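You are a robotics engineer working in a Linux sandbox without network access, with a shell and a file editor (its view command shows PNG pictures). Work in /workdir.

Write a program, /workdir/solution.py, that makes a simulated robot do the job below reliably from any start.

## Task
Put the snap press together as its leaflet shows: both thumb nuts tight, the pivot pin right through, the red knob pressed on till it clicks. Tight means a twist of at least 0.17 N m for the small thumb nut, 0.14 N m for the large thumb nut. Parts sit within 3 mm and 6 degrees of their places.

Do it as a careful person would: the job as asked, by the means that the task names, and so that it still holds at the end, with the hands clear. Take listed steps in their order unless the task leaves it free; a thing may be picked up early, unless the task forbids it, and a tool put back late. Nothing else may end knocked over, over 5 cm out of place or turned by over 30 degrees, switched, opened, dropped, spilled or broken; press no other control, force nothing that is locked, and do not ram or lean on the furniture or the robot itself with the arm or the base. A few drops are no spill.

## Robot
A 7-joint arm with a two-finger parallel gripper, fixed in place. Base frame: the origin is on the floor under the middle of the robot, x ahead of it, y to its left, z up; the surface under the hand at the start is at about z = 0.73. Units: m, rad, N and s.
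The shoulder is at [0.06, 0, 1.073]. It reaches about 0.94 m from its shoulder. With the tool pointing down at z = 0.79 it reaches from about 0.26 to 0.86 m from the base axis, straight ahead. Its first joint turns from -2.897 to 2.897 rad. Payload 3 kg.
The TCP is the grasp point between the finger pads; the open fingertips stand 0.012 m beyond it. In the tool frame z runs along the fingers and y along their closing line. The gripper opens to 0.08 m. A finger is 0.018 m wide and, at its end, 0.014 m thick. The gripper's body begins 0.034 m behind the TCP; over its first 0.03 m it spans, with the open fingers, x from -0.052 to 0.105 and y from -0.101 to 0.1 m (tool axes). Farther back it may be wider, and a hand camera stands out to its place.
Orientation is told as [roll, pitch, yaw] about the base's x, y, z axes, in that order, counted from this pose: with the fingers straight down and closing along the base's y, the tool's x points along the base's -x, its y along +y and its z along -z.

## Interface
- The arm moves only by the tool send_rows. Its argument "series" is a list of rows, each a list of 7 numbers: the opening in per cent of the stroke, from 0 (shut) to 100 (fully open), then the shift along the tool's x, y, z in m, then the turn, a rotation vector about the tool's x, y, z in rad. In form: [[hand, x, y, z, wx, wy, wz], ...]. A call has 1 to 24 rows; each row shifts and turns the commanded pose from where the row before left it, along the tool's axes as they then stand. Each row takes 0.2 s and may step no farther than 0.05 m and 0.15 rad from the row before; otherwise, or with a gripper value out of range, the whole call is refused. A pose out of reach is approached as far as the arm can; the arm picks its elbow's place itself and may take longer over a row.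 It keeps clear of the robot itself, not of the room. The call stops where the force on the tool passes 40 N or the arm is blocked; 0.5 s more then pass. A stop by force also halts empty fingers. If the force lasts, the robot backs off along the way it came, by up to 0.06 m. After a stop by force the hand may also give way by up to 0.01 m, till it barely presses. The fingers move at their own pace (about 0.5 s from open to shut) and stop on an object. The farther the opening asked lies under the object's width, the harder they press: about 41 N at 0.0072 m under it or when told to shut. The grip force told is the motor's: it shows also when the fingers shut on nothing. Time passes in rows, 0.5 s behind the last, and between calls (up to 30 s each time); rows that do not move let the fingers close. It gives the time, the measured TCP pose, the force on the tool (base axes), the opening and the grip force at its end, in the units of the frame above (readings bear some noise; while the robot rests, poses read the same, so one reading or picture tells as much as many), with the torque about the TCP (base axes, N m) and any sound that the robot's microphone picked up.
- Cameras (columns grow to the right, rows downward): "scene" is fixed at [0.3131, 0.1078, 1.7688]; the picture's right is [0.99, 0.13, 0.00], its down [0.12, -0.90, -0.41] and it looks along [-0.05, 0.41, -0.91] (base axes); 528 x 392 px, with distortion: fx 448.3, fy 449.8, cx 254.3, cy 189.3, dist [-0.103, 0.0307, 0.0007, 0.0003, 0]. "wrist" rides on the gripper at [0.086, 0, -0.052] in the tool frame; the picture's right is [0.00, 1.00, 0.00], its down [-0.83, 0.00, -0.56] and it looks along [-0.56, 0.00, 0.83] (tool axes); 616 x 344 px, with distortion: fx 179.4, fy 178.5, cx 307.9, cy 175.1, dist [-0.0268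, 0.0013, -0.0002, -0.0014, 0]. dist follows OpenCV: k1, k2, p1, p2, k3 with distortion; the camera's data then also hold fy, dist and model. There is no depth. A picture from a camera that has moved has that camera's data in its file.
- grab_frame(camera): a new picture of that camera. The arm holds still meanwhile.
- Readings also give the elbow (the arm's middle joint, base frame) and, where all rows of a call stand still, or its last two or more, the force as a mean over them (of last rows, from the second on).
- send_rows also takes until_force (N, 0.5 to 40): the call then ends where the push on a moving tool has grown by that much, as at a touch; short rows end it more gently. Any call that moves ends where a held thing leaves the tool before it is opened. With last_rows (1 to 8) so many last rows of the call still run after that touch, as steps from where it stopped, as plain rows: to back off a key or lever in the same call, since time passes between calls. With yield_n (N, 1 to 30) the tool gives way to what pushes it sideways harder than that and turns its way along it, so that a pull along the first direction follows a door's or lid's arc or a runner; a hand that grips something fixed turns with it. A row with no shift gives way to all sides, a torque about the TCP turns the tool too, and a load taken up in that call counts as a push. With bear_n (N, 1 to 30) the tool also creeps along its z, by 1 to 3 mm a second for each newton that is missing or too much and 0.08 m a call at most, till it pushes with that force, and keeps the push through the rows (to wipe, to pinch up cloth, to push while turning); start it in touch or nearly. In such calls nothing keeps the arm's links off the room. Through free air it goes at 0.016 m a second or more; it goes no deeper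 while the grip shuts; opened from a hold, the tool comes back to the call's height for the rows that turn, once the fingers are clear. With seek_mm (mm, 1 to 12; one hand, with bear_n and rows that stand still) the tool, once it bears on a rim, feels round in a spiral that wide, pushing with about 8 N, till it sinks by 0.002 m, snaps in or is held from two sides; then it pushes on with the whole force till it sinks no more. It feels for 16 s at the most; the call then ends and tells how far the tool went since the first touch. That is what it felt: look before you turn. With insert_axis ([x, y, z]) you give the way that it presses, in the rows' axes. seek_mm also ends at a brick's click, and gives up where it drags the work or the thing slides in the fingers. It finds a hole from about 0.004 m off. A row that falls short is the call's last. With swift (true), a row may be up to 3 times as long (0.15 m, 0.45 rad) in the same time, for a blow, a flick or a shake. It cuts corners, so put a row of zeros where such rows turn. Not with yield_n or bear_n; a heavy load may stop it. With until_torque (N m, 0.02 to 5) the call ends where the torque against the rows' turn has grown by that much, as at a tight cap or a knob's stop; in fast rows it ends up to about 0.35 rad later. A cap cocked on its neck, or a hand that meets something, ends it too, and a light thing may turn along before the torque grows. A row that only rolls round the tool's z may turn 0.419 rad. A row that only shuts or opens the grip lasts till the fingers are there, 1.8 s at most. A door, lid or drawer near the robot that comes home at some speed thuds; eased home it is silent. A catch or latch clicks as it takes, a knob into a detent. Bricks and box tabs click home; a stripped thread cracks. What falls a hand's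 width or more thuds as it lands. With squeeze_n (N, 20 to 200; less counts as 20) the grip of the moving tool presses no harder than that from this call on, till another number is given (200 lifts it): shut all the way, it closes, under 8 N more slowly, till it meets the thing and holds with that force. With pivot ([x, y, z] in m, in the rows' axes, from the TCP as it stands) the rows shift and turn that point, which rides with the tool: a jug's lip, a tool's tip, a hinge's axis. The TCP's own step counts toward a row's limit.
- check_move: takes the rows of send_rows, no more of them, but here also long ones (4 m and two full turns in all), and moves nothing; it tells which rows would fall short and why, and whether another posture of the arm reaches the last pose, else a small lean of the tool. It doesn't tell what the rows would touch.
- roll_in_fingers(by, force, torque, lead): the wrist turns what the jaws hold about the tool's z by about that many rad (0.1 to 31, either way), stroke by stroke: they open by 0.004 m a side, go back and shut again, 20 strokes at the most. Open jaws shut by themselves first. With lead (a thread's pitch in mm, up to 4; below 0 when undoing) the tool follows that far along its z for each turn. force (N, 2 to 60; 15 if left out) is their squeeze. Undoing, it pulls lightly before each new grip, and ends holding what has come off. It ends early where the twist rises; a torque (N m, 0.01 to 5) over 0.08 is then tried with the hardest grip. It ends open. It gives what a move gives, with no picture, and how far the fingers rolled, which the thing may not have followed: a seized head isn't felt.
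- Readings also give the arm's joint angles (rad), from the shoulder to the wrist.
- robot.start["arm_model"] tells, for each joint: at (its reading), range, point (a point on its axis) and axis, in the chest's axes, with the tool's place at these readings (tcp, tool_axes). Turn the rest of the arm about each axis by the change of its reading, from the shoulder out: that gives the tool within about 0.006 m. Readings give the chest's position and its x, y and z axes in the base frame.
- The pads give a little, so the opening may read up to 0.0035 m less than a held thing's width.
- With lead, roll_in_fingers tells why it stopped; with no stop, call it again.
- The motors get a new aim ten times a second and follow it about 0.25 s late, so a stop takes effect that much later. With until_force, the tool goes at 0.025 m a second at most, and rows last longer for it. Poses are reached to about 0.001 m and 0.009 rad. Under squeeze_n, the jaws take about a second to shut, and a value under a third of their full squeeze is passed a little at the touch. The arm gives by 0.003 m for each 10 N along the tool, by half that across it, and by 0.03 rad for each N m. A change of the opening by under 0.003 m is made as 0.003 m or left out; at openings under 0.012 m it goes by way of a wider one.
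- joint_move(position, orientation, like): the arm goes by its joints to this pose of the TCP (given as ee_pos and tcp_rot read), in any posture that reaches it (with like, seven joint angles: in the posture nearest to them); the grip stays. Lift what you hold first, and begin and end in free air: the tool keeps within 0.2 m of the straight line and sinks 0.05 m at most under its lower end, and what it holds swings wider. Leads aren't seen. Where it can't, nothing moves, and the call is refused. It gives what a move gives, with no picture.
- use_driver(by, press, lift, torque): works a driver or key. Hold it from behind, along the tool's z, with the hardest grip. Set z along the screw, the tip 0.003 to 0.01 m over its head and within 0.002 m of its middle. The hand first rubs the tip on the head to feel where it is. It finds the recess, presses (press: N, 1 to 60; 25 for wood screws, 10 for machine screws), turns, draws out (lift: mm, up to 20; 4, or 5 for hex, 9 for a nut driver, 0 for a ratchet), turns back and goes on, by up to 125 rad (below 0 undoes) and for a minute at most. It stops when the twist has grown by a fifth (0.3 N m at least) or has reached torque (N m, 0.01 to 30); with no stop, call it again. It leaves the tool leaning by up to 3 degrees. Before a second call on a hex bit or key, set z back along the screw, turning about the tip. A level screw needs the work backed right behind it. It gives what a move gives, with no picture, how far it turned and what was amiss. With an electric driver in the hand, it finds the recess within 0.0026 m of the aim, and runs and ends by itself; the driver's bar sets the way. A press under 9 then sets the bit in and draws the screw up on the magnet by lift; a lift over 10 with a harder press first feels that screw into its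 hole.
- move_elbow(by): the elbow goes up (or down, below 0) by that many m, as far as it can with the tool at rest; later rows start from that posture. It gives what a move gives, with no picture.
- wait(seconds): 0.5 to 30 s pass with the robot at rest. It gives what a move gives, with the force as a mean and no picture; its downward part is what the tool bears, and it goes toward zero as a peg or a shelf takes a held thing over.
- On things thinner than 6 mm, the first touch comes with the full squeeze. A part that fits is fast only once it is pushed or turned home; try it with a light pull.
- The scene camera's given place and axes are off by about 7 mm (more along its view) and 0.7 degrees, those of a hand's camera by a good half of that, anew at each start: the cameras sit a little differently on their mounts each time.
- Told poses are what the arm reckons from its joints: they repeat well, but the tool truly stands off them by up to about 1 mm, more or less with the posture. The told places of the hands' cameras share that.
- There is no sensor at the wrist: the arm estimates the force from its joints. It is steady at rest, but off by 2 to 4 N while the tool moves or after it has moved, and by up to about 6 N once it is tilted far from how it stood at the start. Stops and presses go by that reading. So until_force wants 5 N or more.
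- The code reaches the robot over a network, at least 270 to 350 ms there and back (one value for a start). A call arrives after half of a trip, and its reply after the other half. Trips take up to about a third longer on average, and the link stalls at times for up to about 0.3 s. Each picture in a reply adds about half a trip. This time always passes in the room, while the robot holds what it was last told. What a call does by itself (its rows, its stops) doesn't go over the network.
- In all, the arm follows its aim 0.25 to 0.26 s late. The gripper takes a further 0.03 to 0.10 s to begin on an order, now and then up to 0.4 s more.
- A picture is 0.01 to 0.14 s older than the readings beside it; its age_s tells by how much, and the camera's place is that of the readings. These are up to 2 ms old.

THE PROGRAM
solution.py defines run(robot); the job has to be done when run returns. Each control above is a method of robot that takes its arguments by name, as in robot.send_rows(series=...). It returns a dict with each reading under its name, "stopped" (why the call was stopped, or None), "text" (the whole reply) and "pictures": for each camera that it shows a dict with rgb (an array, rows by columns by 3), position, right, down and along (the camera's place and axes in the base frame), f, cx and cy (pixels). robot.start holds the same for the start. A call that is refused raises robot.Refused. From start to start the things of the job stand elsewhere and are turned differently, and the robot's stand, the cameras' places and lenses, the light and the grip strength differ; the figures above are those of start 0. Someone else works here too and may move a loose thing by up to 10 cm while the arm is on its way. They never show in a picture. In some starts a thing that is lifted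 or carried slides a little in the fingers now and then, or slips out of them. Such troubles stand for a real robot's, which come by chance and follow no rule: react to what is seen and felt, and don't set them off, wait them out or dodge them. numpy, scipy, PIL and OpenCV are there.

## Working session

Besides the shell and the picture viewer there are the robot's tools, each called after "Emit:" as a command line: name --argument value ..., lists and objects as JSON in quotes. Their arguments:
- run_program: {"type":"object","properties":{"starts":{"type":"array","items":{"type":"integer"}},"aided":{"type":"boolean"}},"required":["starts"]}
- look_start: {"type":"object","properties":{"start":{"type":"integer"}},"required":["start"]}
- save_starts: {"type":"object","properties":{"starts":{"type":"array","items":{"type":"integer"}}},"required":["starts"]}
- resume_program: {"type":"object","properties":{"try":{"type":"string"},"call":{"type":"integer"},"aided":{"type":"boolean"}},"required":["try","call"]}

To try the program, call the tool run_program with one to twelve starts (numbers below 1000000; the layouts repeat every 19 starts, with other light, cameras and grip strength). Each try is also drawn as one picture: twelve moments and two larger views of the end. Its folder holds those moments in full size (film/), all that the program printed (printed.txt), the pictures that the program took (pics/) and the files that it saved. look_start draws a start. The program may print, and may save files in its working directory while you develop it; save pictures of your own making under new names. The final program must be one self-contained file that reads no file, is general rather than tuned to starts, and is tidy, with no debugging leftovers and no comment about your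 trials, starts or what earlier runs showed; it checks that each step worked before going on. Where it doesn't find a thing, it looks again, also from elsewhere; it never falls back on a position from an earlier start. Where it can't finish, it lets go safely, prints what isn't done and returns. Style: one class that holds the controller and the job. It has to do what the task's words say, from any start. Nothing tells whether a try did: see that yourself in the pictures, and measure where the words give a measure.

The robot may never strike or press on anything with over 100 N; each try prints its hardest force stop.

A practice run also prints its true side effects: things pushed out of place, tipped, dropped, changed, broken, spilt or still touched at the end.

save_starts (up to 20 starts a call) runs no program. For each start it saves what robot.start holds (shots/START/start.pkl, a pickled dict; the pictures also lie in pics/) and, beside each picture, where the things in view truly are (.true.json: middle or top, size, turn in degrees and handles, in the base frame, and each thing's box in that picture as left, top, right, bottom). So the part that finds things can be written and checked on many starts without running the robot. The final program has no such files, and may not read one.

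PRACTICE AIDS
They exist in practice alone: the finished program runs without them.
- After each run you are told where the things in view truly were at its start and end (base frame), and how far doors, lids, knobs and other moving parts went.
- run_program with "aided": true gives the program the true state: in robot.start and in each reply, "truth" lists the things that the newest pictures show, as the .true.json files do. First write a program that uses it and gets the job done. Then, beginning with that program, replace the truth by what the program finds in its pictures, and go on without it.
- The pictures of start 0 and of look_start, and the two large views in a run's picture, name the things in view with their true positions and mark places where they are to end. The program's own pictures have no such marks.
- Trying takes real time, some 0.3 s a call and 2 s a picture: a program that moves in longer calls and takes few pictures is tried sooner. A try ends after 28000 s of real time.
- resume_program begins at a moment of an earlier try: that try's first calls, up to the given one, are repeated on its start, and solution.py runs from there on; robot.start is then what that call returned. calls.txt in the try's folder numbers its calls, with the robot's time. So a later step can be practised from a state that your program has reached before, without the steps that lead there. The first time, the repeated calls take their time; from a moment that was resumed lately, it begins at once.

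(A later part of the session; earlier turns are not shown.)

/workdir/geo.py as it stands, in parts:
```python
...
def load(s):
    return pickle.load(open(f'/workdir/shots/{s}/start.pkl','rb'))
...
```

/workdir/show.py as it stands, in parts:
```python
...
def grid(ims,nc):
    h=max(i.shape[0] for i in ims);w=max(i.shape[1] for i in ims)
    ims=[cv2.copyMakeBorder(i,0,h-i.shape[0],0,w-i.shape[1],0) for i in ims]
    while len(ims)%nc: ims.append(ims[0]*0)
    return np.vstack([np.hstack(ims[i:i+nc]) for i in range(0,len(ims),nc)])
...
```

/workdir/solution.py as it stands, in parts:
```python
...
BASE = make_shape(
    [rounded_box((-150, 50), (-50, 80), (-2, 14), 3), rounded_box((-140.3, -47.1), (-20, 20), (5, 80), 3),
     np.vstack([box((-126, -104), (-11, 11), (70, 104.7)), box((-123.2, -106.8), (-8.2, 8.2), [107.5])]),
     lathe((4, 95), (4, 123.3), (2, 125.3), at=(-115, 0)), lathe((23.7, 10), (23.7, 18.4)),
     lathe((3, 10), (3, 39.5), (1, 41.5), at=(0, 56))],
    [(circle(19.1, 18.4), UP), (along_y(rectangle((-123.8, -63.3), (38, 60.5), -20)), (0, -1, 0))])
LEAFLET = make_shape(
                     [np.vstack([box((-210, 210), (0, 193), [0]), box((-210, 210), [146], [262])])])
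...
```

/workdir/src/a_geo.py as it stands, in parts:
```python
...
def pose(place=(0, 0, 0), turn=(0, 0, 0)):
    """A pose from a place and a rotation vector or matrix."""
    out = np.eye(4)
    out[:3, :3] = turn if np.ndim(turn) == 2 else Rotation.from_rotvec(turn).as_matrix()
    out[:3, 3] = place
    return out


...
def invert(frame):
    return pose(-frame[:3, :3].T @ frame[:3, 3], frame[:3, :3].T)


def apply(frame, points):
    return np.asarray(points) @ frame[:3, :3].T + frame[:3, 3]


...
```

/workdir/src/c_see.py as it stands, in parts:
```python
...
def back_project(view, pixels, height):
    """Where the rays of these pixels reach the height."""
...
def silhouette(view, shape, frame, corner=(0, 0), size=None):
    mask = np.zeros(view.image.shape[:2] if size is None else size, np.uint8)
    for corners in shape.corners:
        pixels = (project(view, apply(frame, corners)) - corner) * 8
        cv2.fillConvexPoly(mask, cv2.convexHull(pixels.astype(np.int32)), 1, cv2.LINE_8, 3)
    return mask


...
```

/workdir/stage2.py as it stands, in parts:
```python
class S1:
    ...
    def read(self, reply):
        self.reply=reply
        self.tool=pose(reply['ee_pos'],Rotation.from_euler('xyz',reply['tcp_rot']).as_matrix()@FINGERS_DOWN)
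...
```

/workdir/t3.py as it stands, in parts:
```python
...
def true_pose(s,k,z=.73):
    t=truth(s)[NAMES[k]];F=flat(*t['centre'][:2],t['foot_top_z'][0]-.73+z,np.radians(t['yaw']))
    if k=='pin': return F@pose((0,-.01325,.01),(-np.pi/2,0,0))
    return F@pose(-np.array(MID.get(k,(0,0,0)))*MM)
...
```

View /workdir/v/a.png

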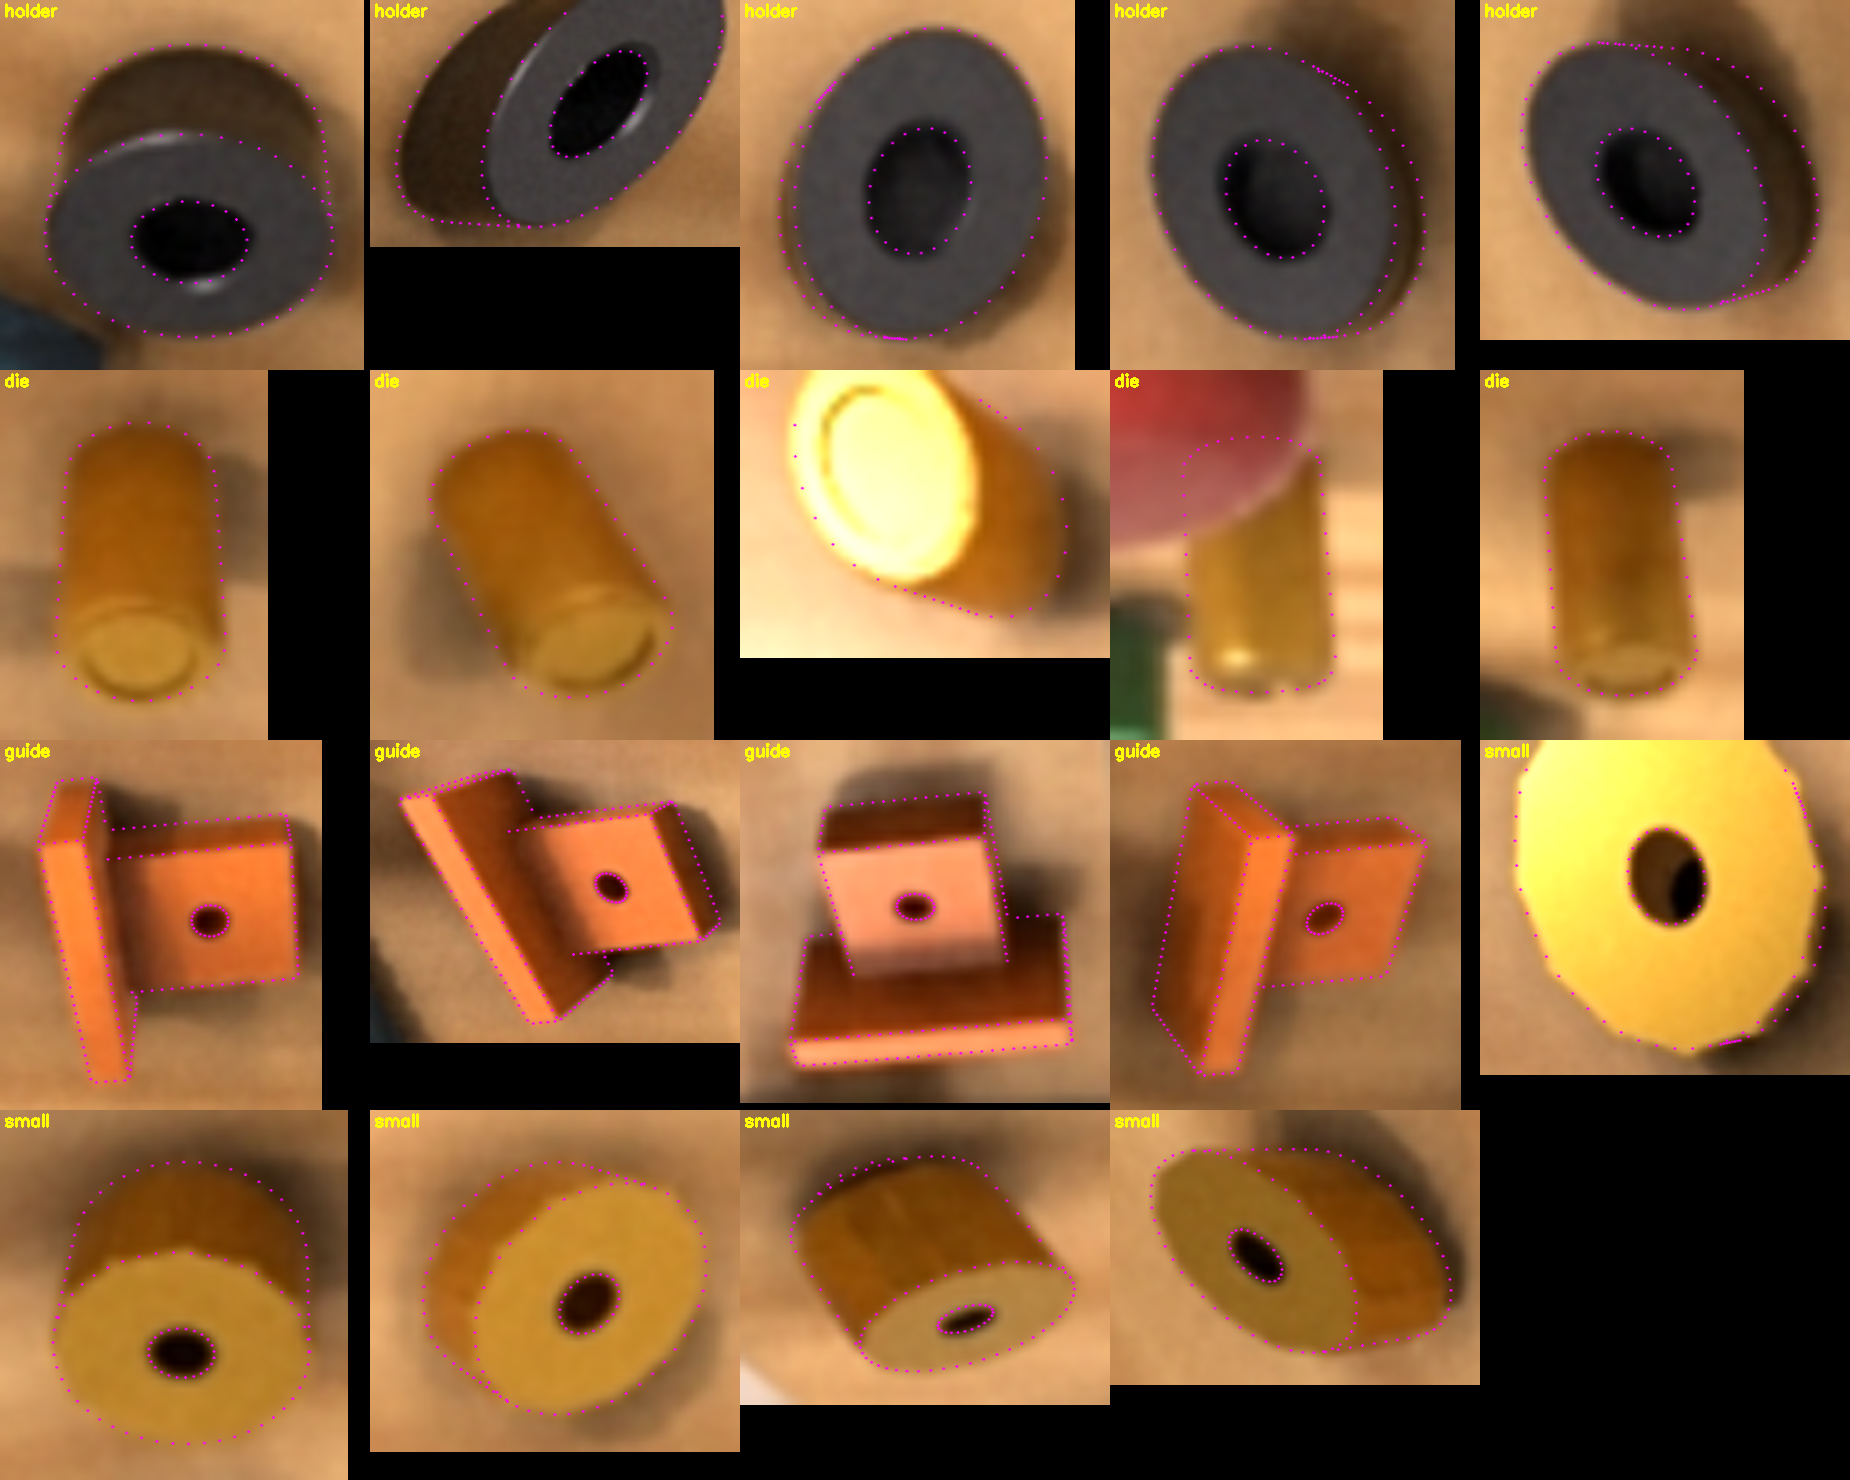

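View /workdir/v/b.png

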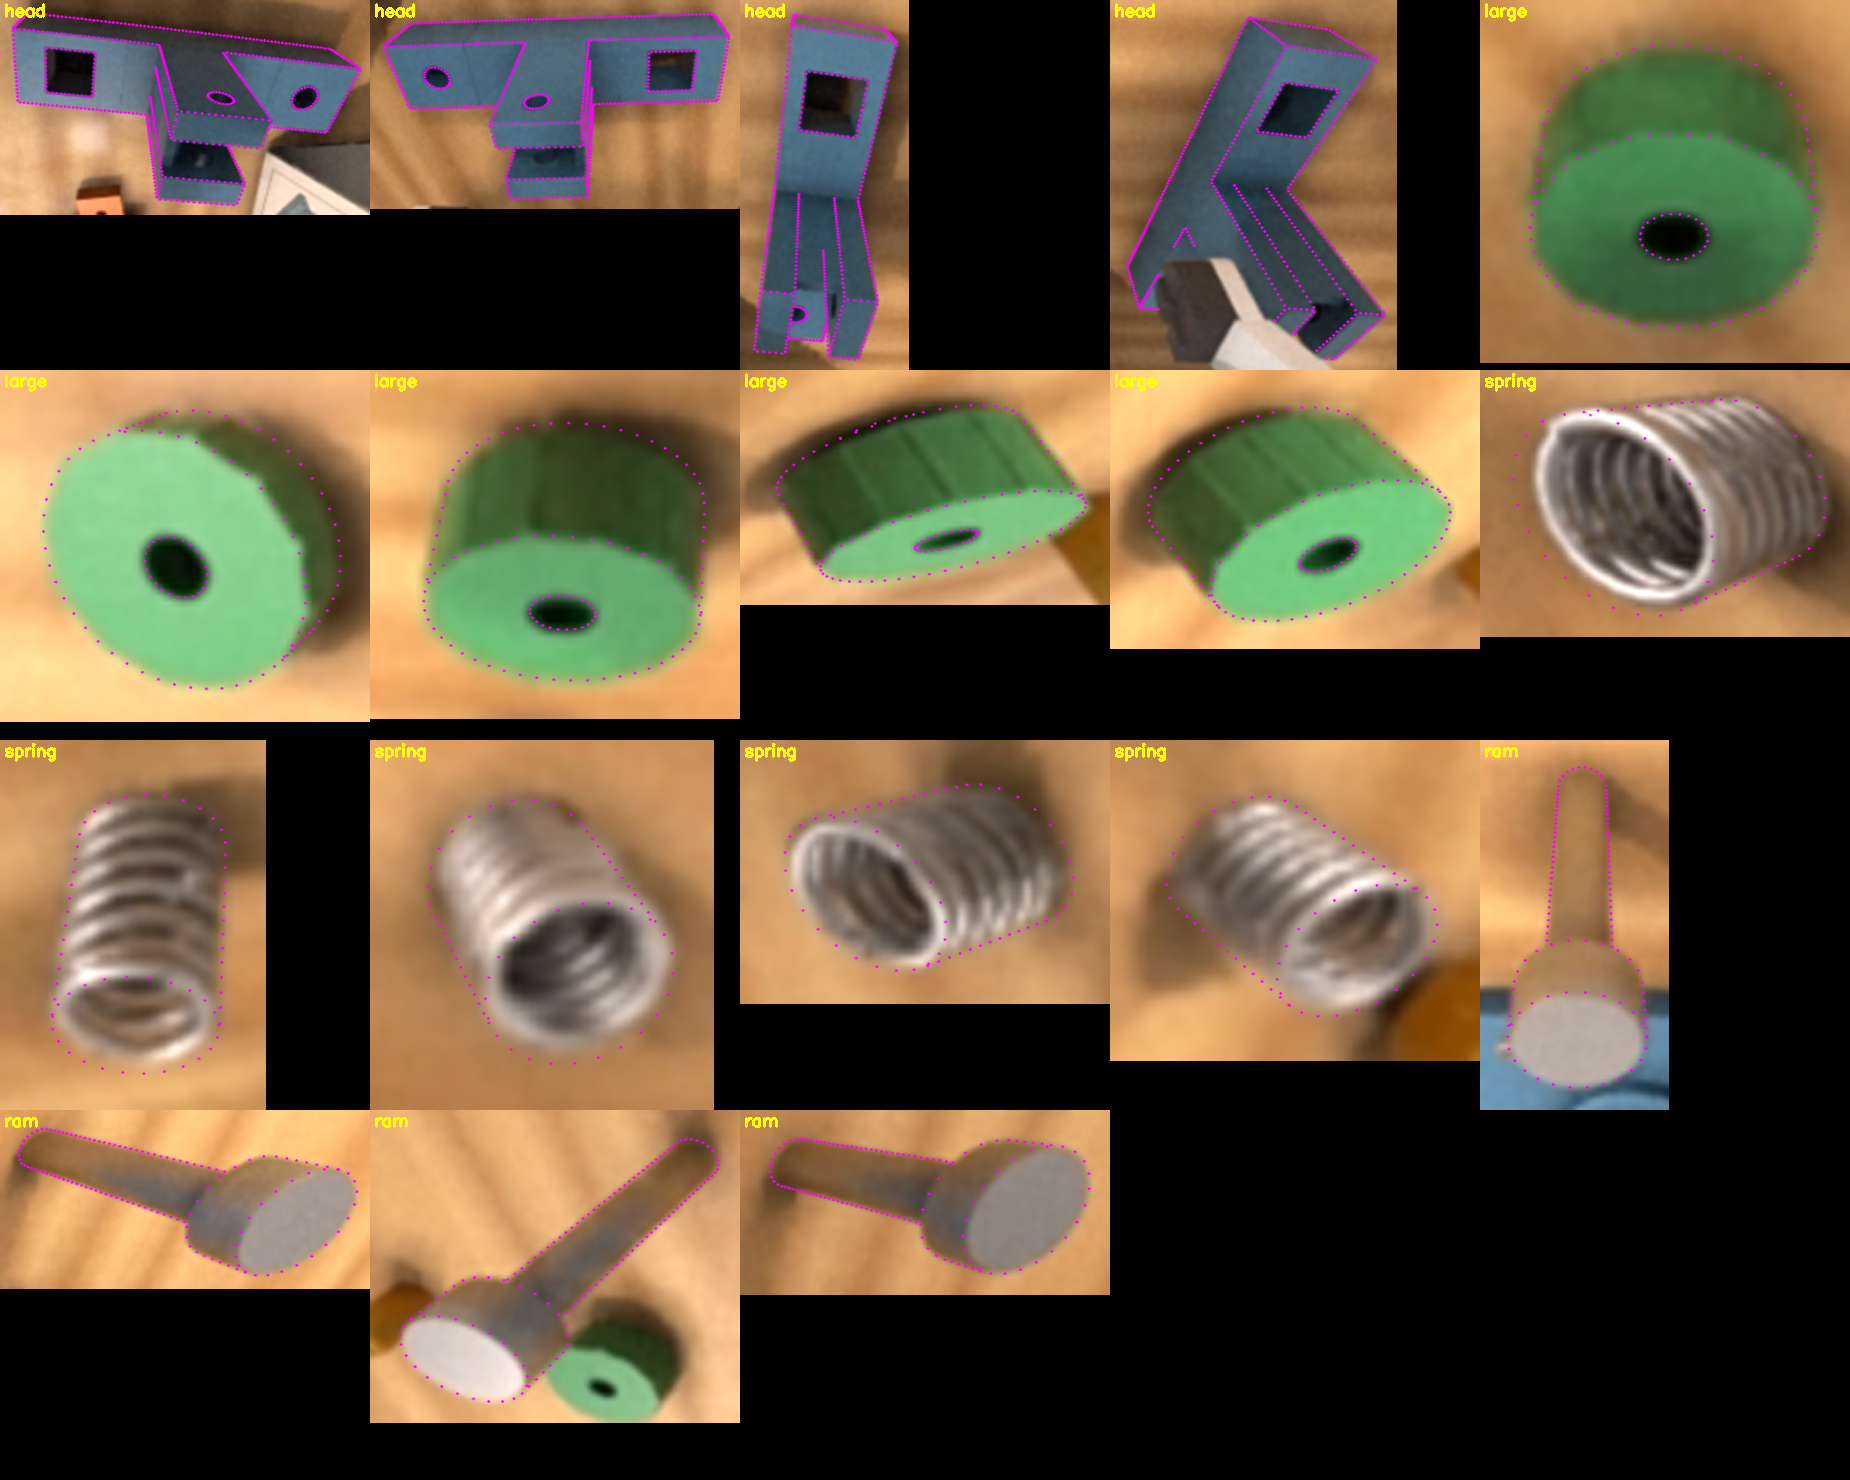

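View /workdir/v/c.png

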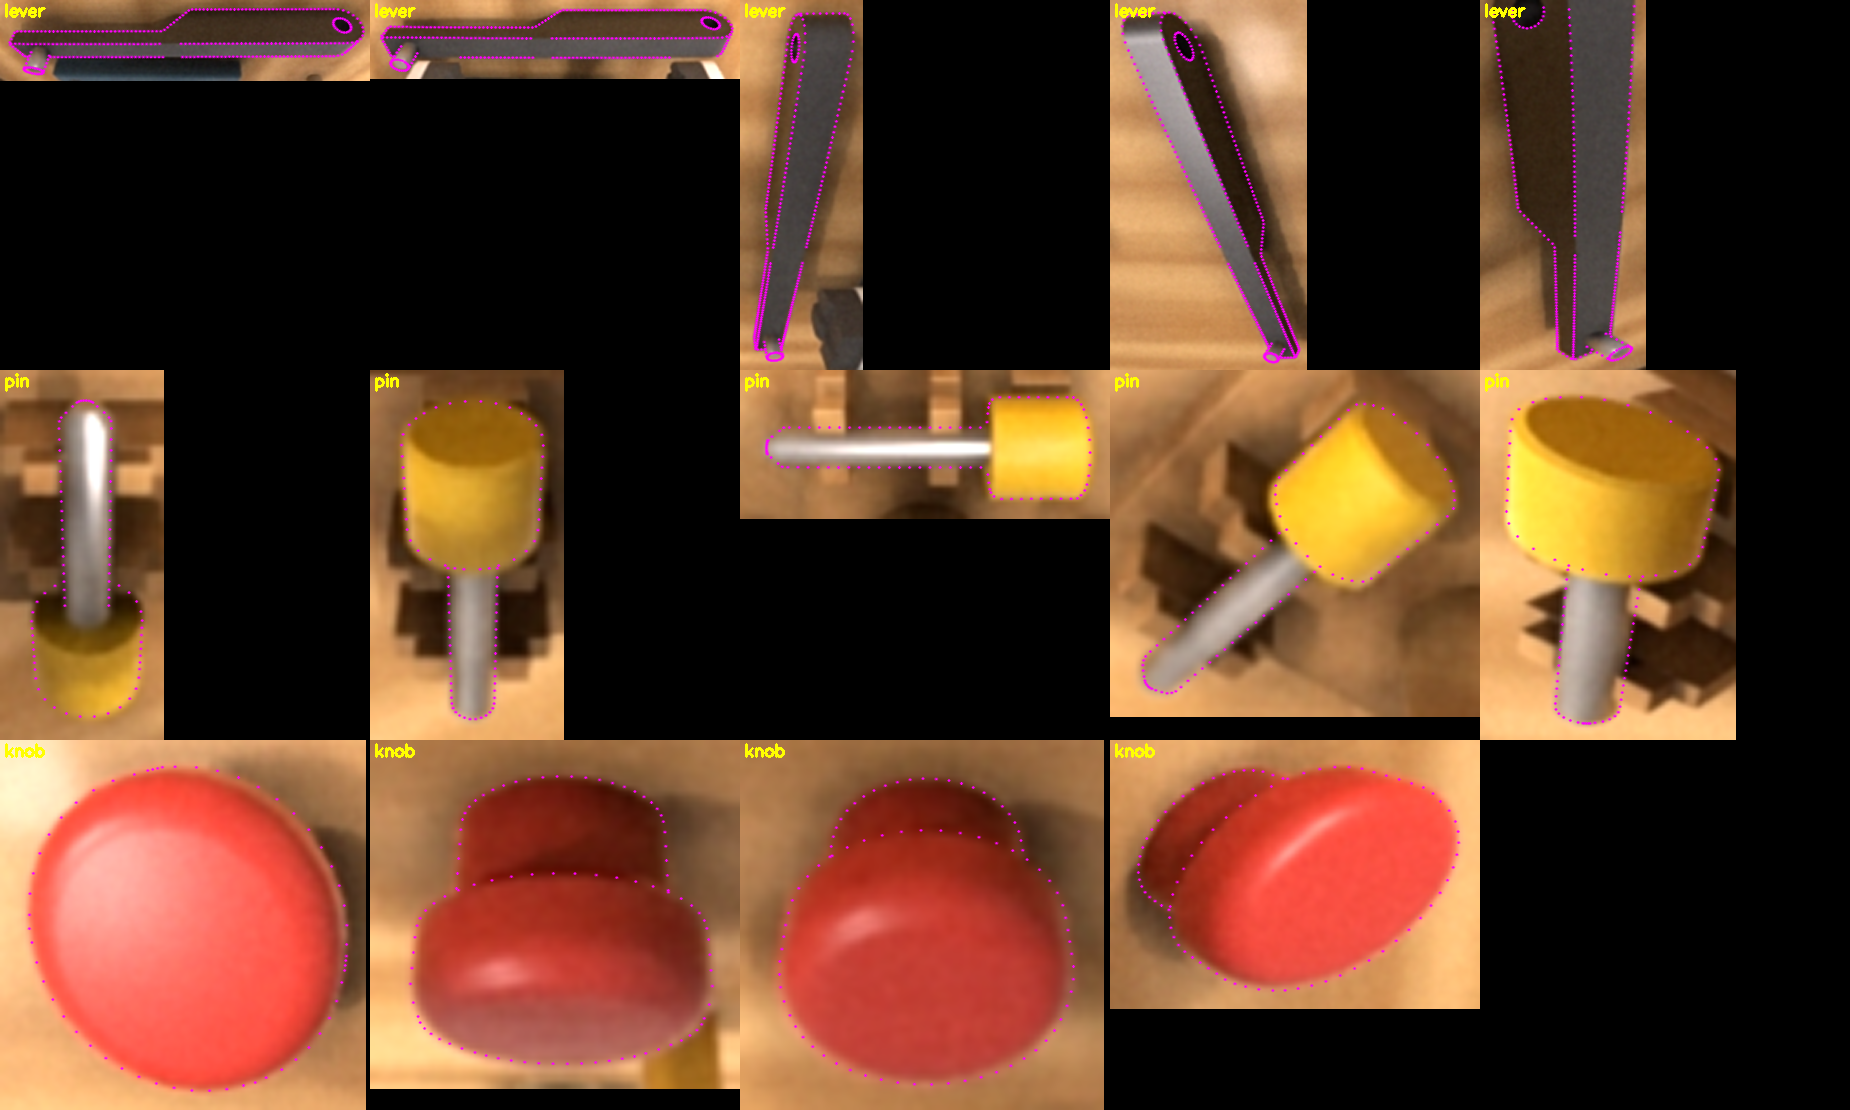

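```bash
cd /workdir && cat > t4.py <<'EOF'
exec(open('t3.py').read().split("if __name__")[0])
data={}
for s in (0,3,4,9,13,17):
    F,views=pickle.load(open(f'fit{s}.pkl','rb'))
    things={k:true_pose(s,k,F[2,3]-.0005) for k in SHAPES}
    for v in views:
        L=np.log(v.image+6)
        f=np.dstack([L[...,0]-L[...,1],L[...,1]-L[...,2],L[...,1]])
        woody=(f[...,0]>.15)&(f[...,0]<.55)&(f[...,1]>.25)&(f[...,1]<.8)
        w=np.median(f[woody],0);f=f-w
        if v is views[1]: print(s,w,woody.mean())
        sil={k:silhouette(v,SHAPES[k],things[k]) for k in SHAPES};sil['base']=silhouette(v,BASE,F)
        other=sum(silhouette(v,S,P) for S,P in v.blockers)+silhouette(v,LEAFLET,F)+silhouette(v,STAND,things['pin']@pose((0,.03,0),(np.pi/2,0,0)))*0
        tot=sum(sil.values())+other
        for k in sil:
            if s==0 and k=='ram': continue
            m=cv2.erode(((sil[k]>0)&(cv2.dilate(tot-sil[k],np.ones((5,5)))==0)).astype(np.uint8),np.ones((3,3)))>0
            data.setdefault(k,[]).append(f[m])
        yy,xx=np.mgrid[:344,:616];X=apply(invert(F),back_project(v,np.dstack([xx,yy]),.73))
        m=(cv2.dilate(tot,np.ones((7,7)))==0)&(abs(X[...,0]+.1)<.35)&(abs(X[...,1]+.1)<.2)
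        data.setdefault('wood',[]).append(f[m][::5])
tiles=[]
for k,d in data.items():
    d=np.vstack(d);print(k,len(d),*[np.percentile(d[:,i],[5,25,50,75,95]) for i in range(3)])
    row=[]
    for a,b,ra,rb in ((0,1,(-1,1.5),(-1,1.5)),(2,1,(-2,1),(-1,1.5))):
        H=np.histogram2d(d[:,b],d[:,a],(100,100),(rb,ra))[0][::-1];H=np.log1p(H/H.max()*300)/np.log(301)
        im=cv2.resize((H*255).astype(np.uint8),None,fx=2,fy=2,interpolation=0);im=cv2.applyColorMap(im,cv2.COLORMAP_INFERNO)
        cv2.line(im,(0,120),(200,120),(90,90,90));x0=int(-ra[0]/(ra[1]-ra[0])*200);cv2.line(im,(x0,0),(x0,200),(90,90,90));row.append(im)
    tiles.append(lab(cv2.copyMakeBorder(np.hstack(row),0,3,0,3,0,value=(255,255,255)),k))
cv2.imwrite('v/a.png',grid(tiles,4))
EOF
python t4.py
```

```text
0 [0.26 0.45 4.67] 0.7293585774690425
3 [0.25 0.47 5.12] 0.6921011401389309
4 [0.25 0.39 4.7 ] 0.6972402597402597
9 [0.3  0.42 4.66] 0.7172398822108125
13 [0.25 0.4  4.89] 0.7268810404711568
17 [0.27 0.39 4.72] 0.7119686273029296
holder 19184 [-0.26 -0.23 -0.2  -0.07  0.06] [-0.43 -0.4  -0.37 -0.17  0.11] [-1.94 -1.39 -0.95 -0.82 -0.55]
die 4204 [0.02 0.07 0.18 0.23 0.26] [0.33 0.56 0.79 1.06 1.27] [-0.92 -0.72 -0.58 -0.37  0.  ]
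guide 27919 [0.24 0.34 0.37 0.43 0.55] [0.1  0.29 0.4  0.62 0.86] [-1.2  -0.82 -0.51 -0.27 -0.09]
small 11890 [-0.12  0.02  0.04  0.17  0.27] [0.28 0.47 0.55 0.7  1.26] [-1.   -0.68 -0.31 -0.15  0.45]
head 128595 [-0.69 -0.6  -0.56 -0.51 -0.28] [-0.6  -0.56 -0.54 -0.52 -0.38] [-1.27 -0.78 -0.61 -0.45 -0.26]
large 23663 [-0.91 -0.84 -0.74 -0.58 -0.38] [-0.12 -0.02  0.02  0.06  0.22] [-0.96 -0.37  0.02  0.09  0.2 ]
spring 8842 [-0.21 -0.18 -0.16 -0.13 -0.07] [-0.36 -0.33 -0.3  -0.25 -0.17] [-0.94 -0.56 -0.35 -0.15  0.17]
lever 54512 [-0.25 -0.23 -0.19 -0.03  0.05] [-0.41 -0.39 -0.34 -0.06  0.09] [-1.47 -1.07 -0.65 -0.24  0.16]
pin 12011 [-0.2  -0.11 -0.02  0.04  0.13] [-0.35 -0.22  0.5   0.78  1.02] [-0.66 -0.35 -0.11  0.13  0.35]
knob 18076 [0.3  0.53 0.67 0.76 0.83] [-0.33 -0.28 -0.22 -0.08  0.13] [-1.67 -1.13 -0.77 -0.47 -0.12]
base 551769 [-0.66 -0.61 -0.56 -0.49 -0.24] [-0.6  -0.58 -0.56 -0.52 -0.37] [-0.8  -0.46 -0.29 -0.17 -0.03]
wood 555116 [-0.05 -0.02  0.    0.02  0.05] [-0.09 -0.03  0.    0.03  0.07] [-0.39 -0.16 -0.01  0.11  0.25]
ram 13765 [-0.24 -0.21 -0.1  -0.01  0.03] [-0.39 -0.36 -0.22 -0.04  0.07] [-0.63 -0.46 -0.35 -0.04  0.52]
```

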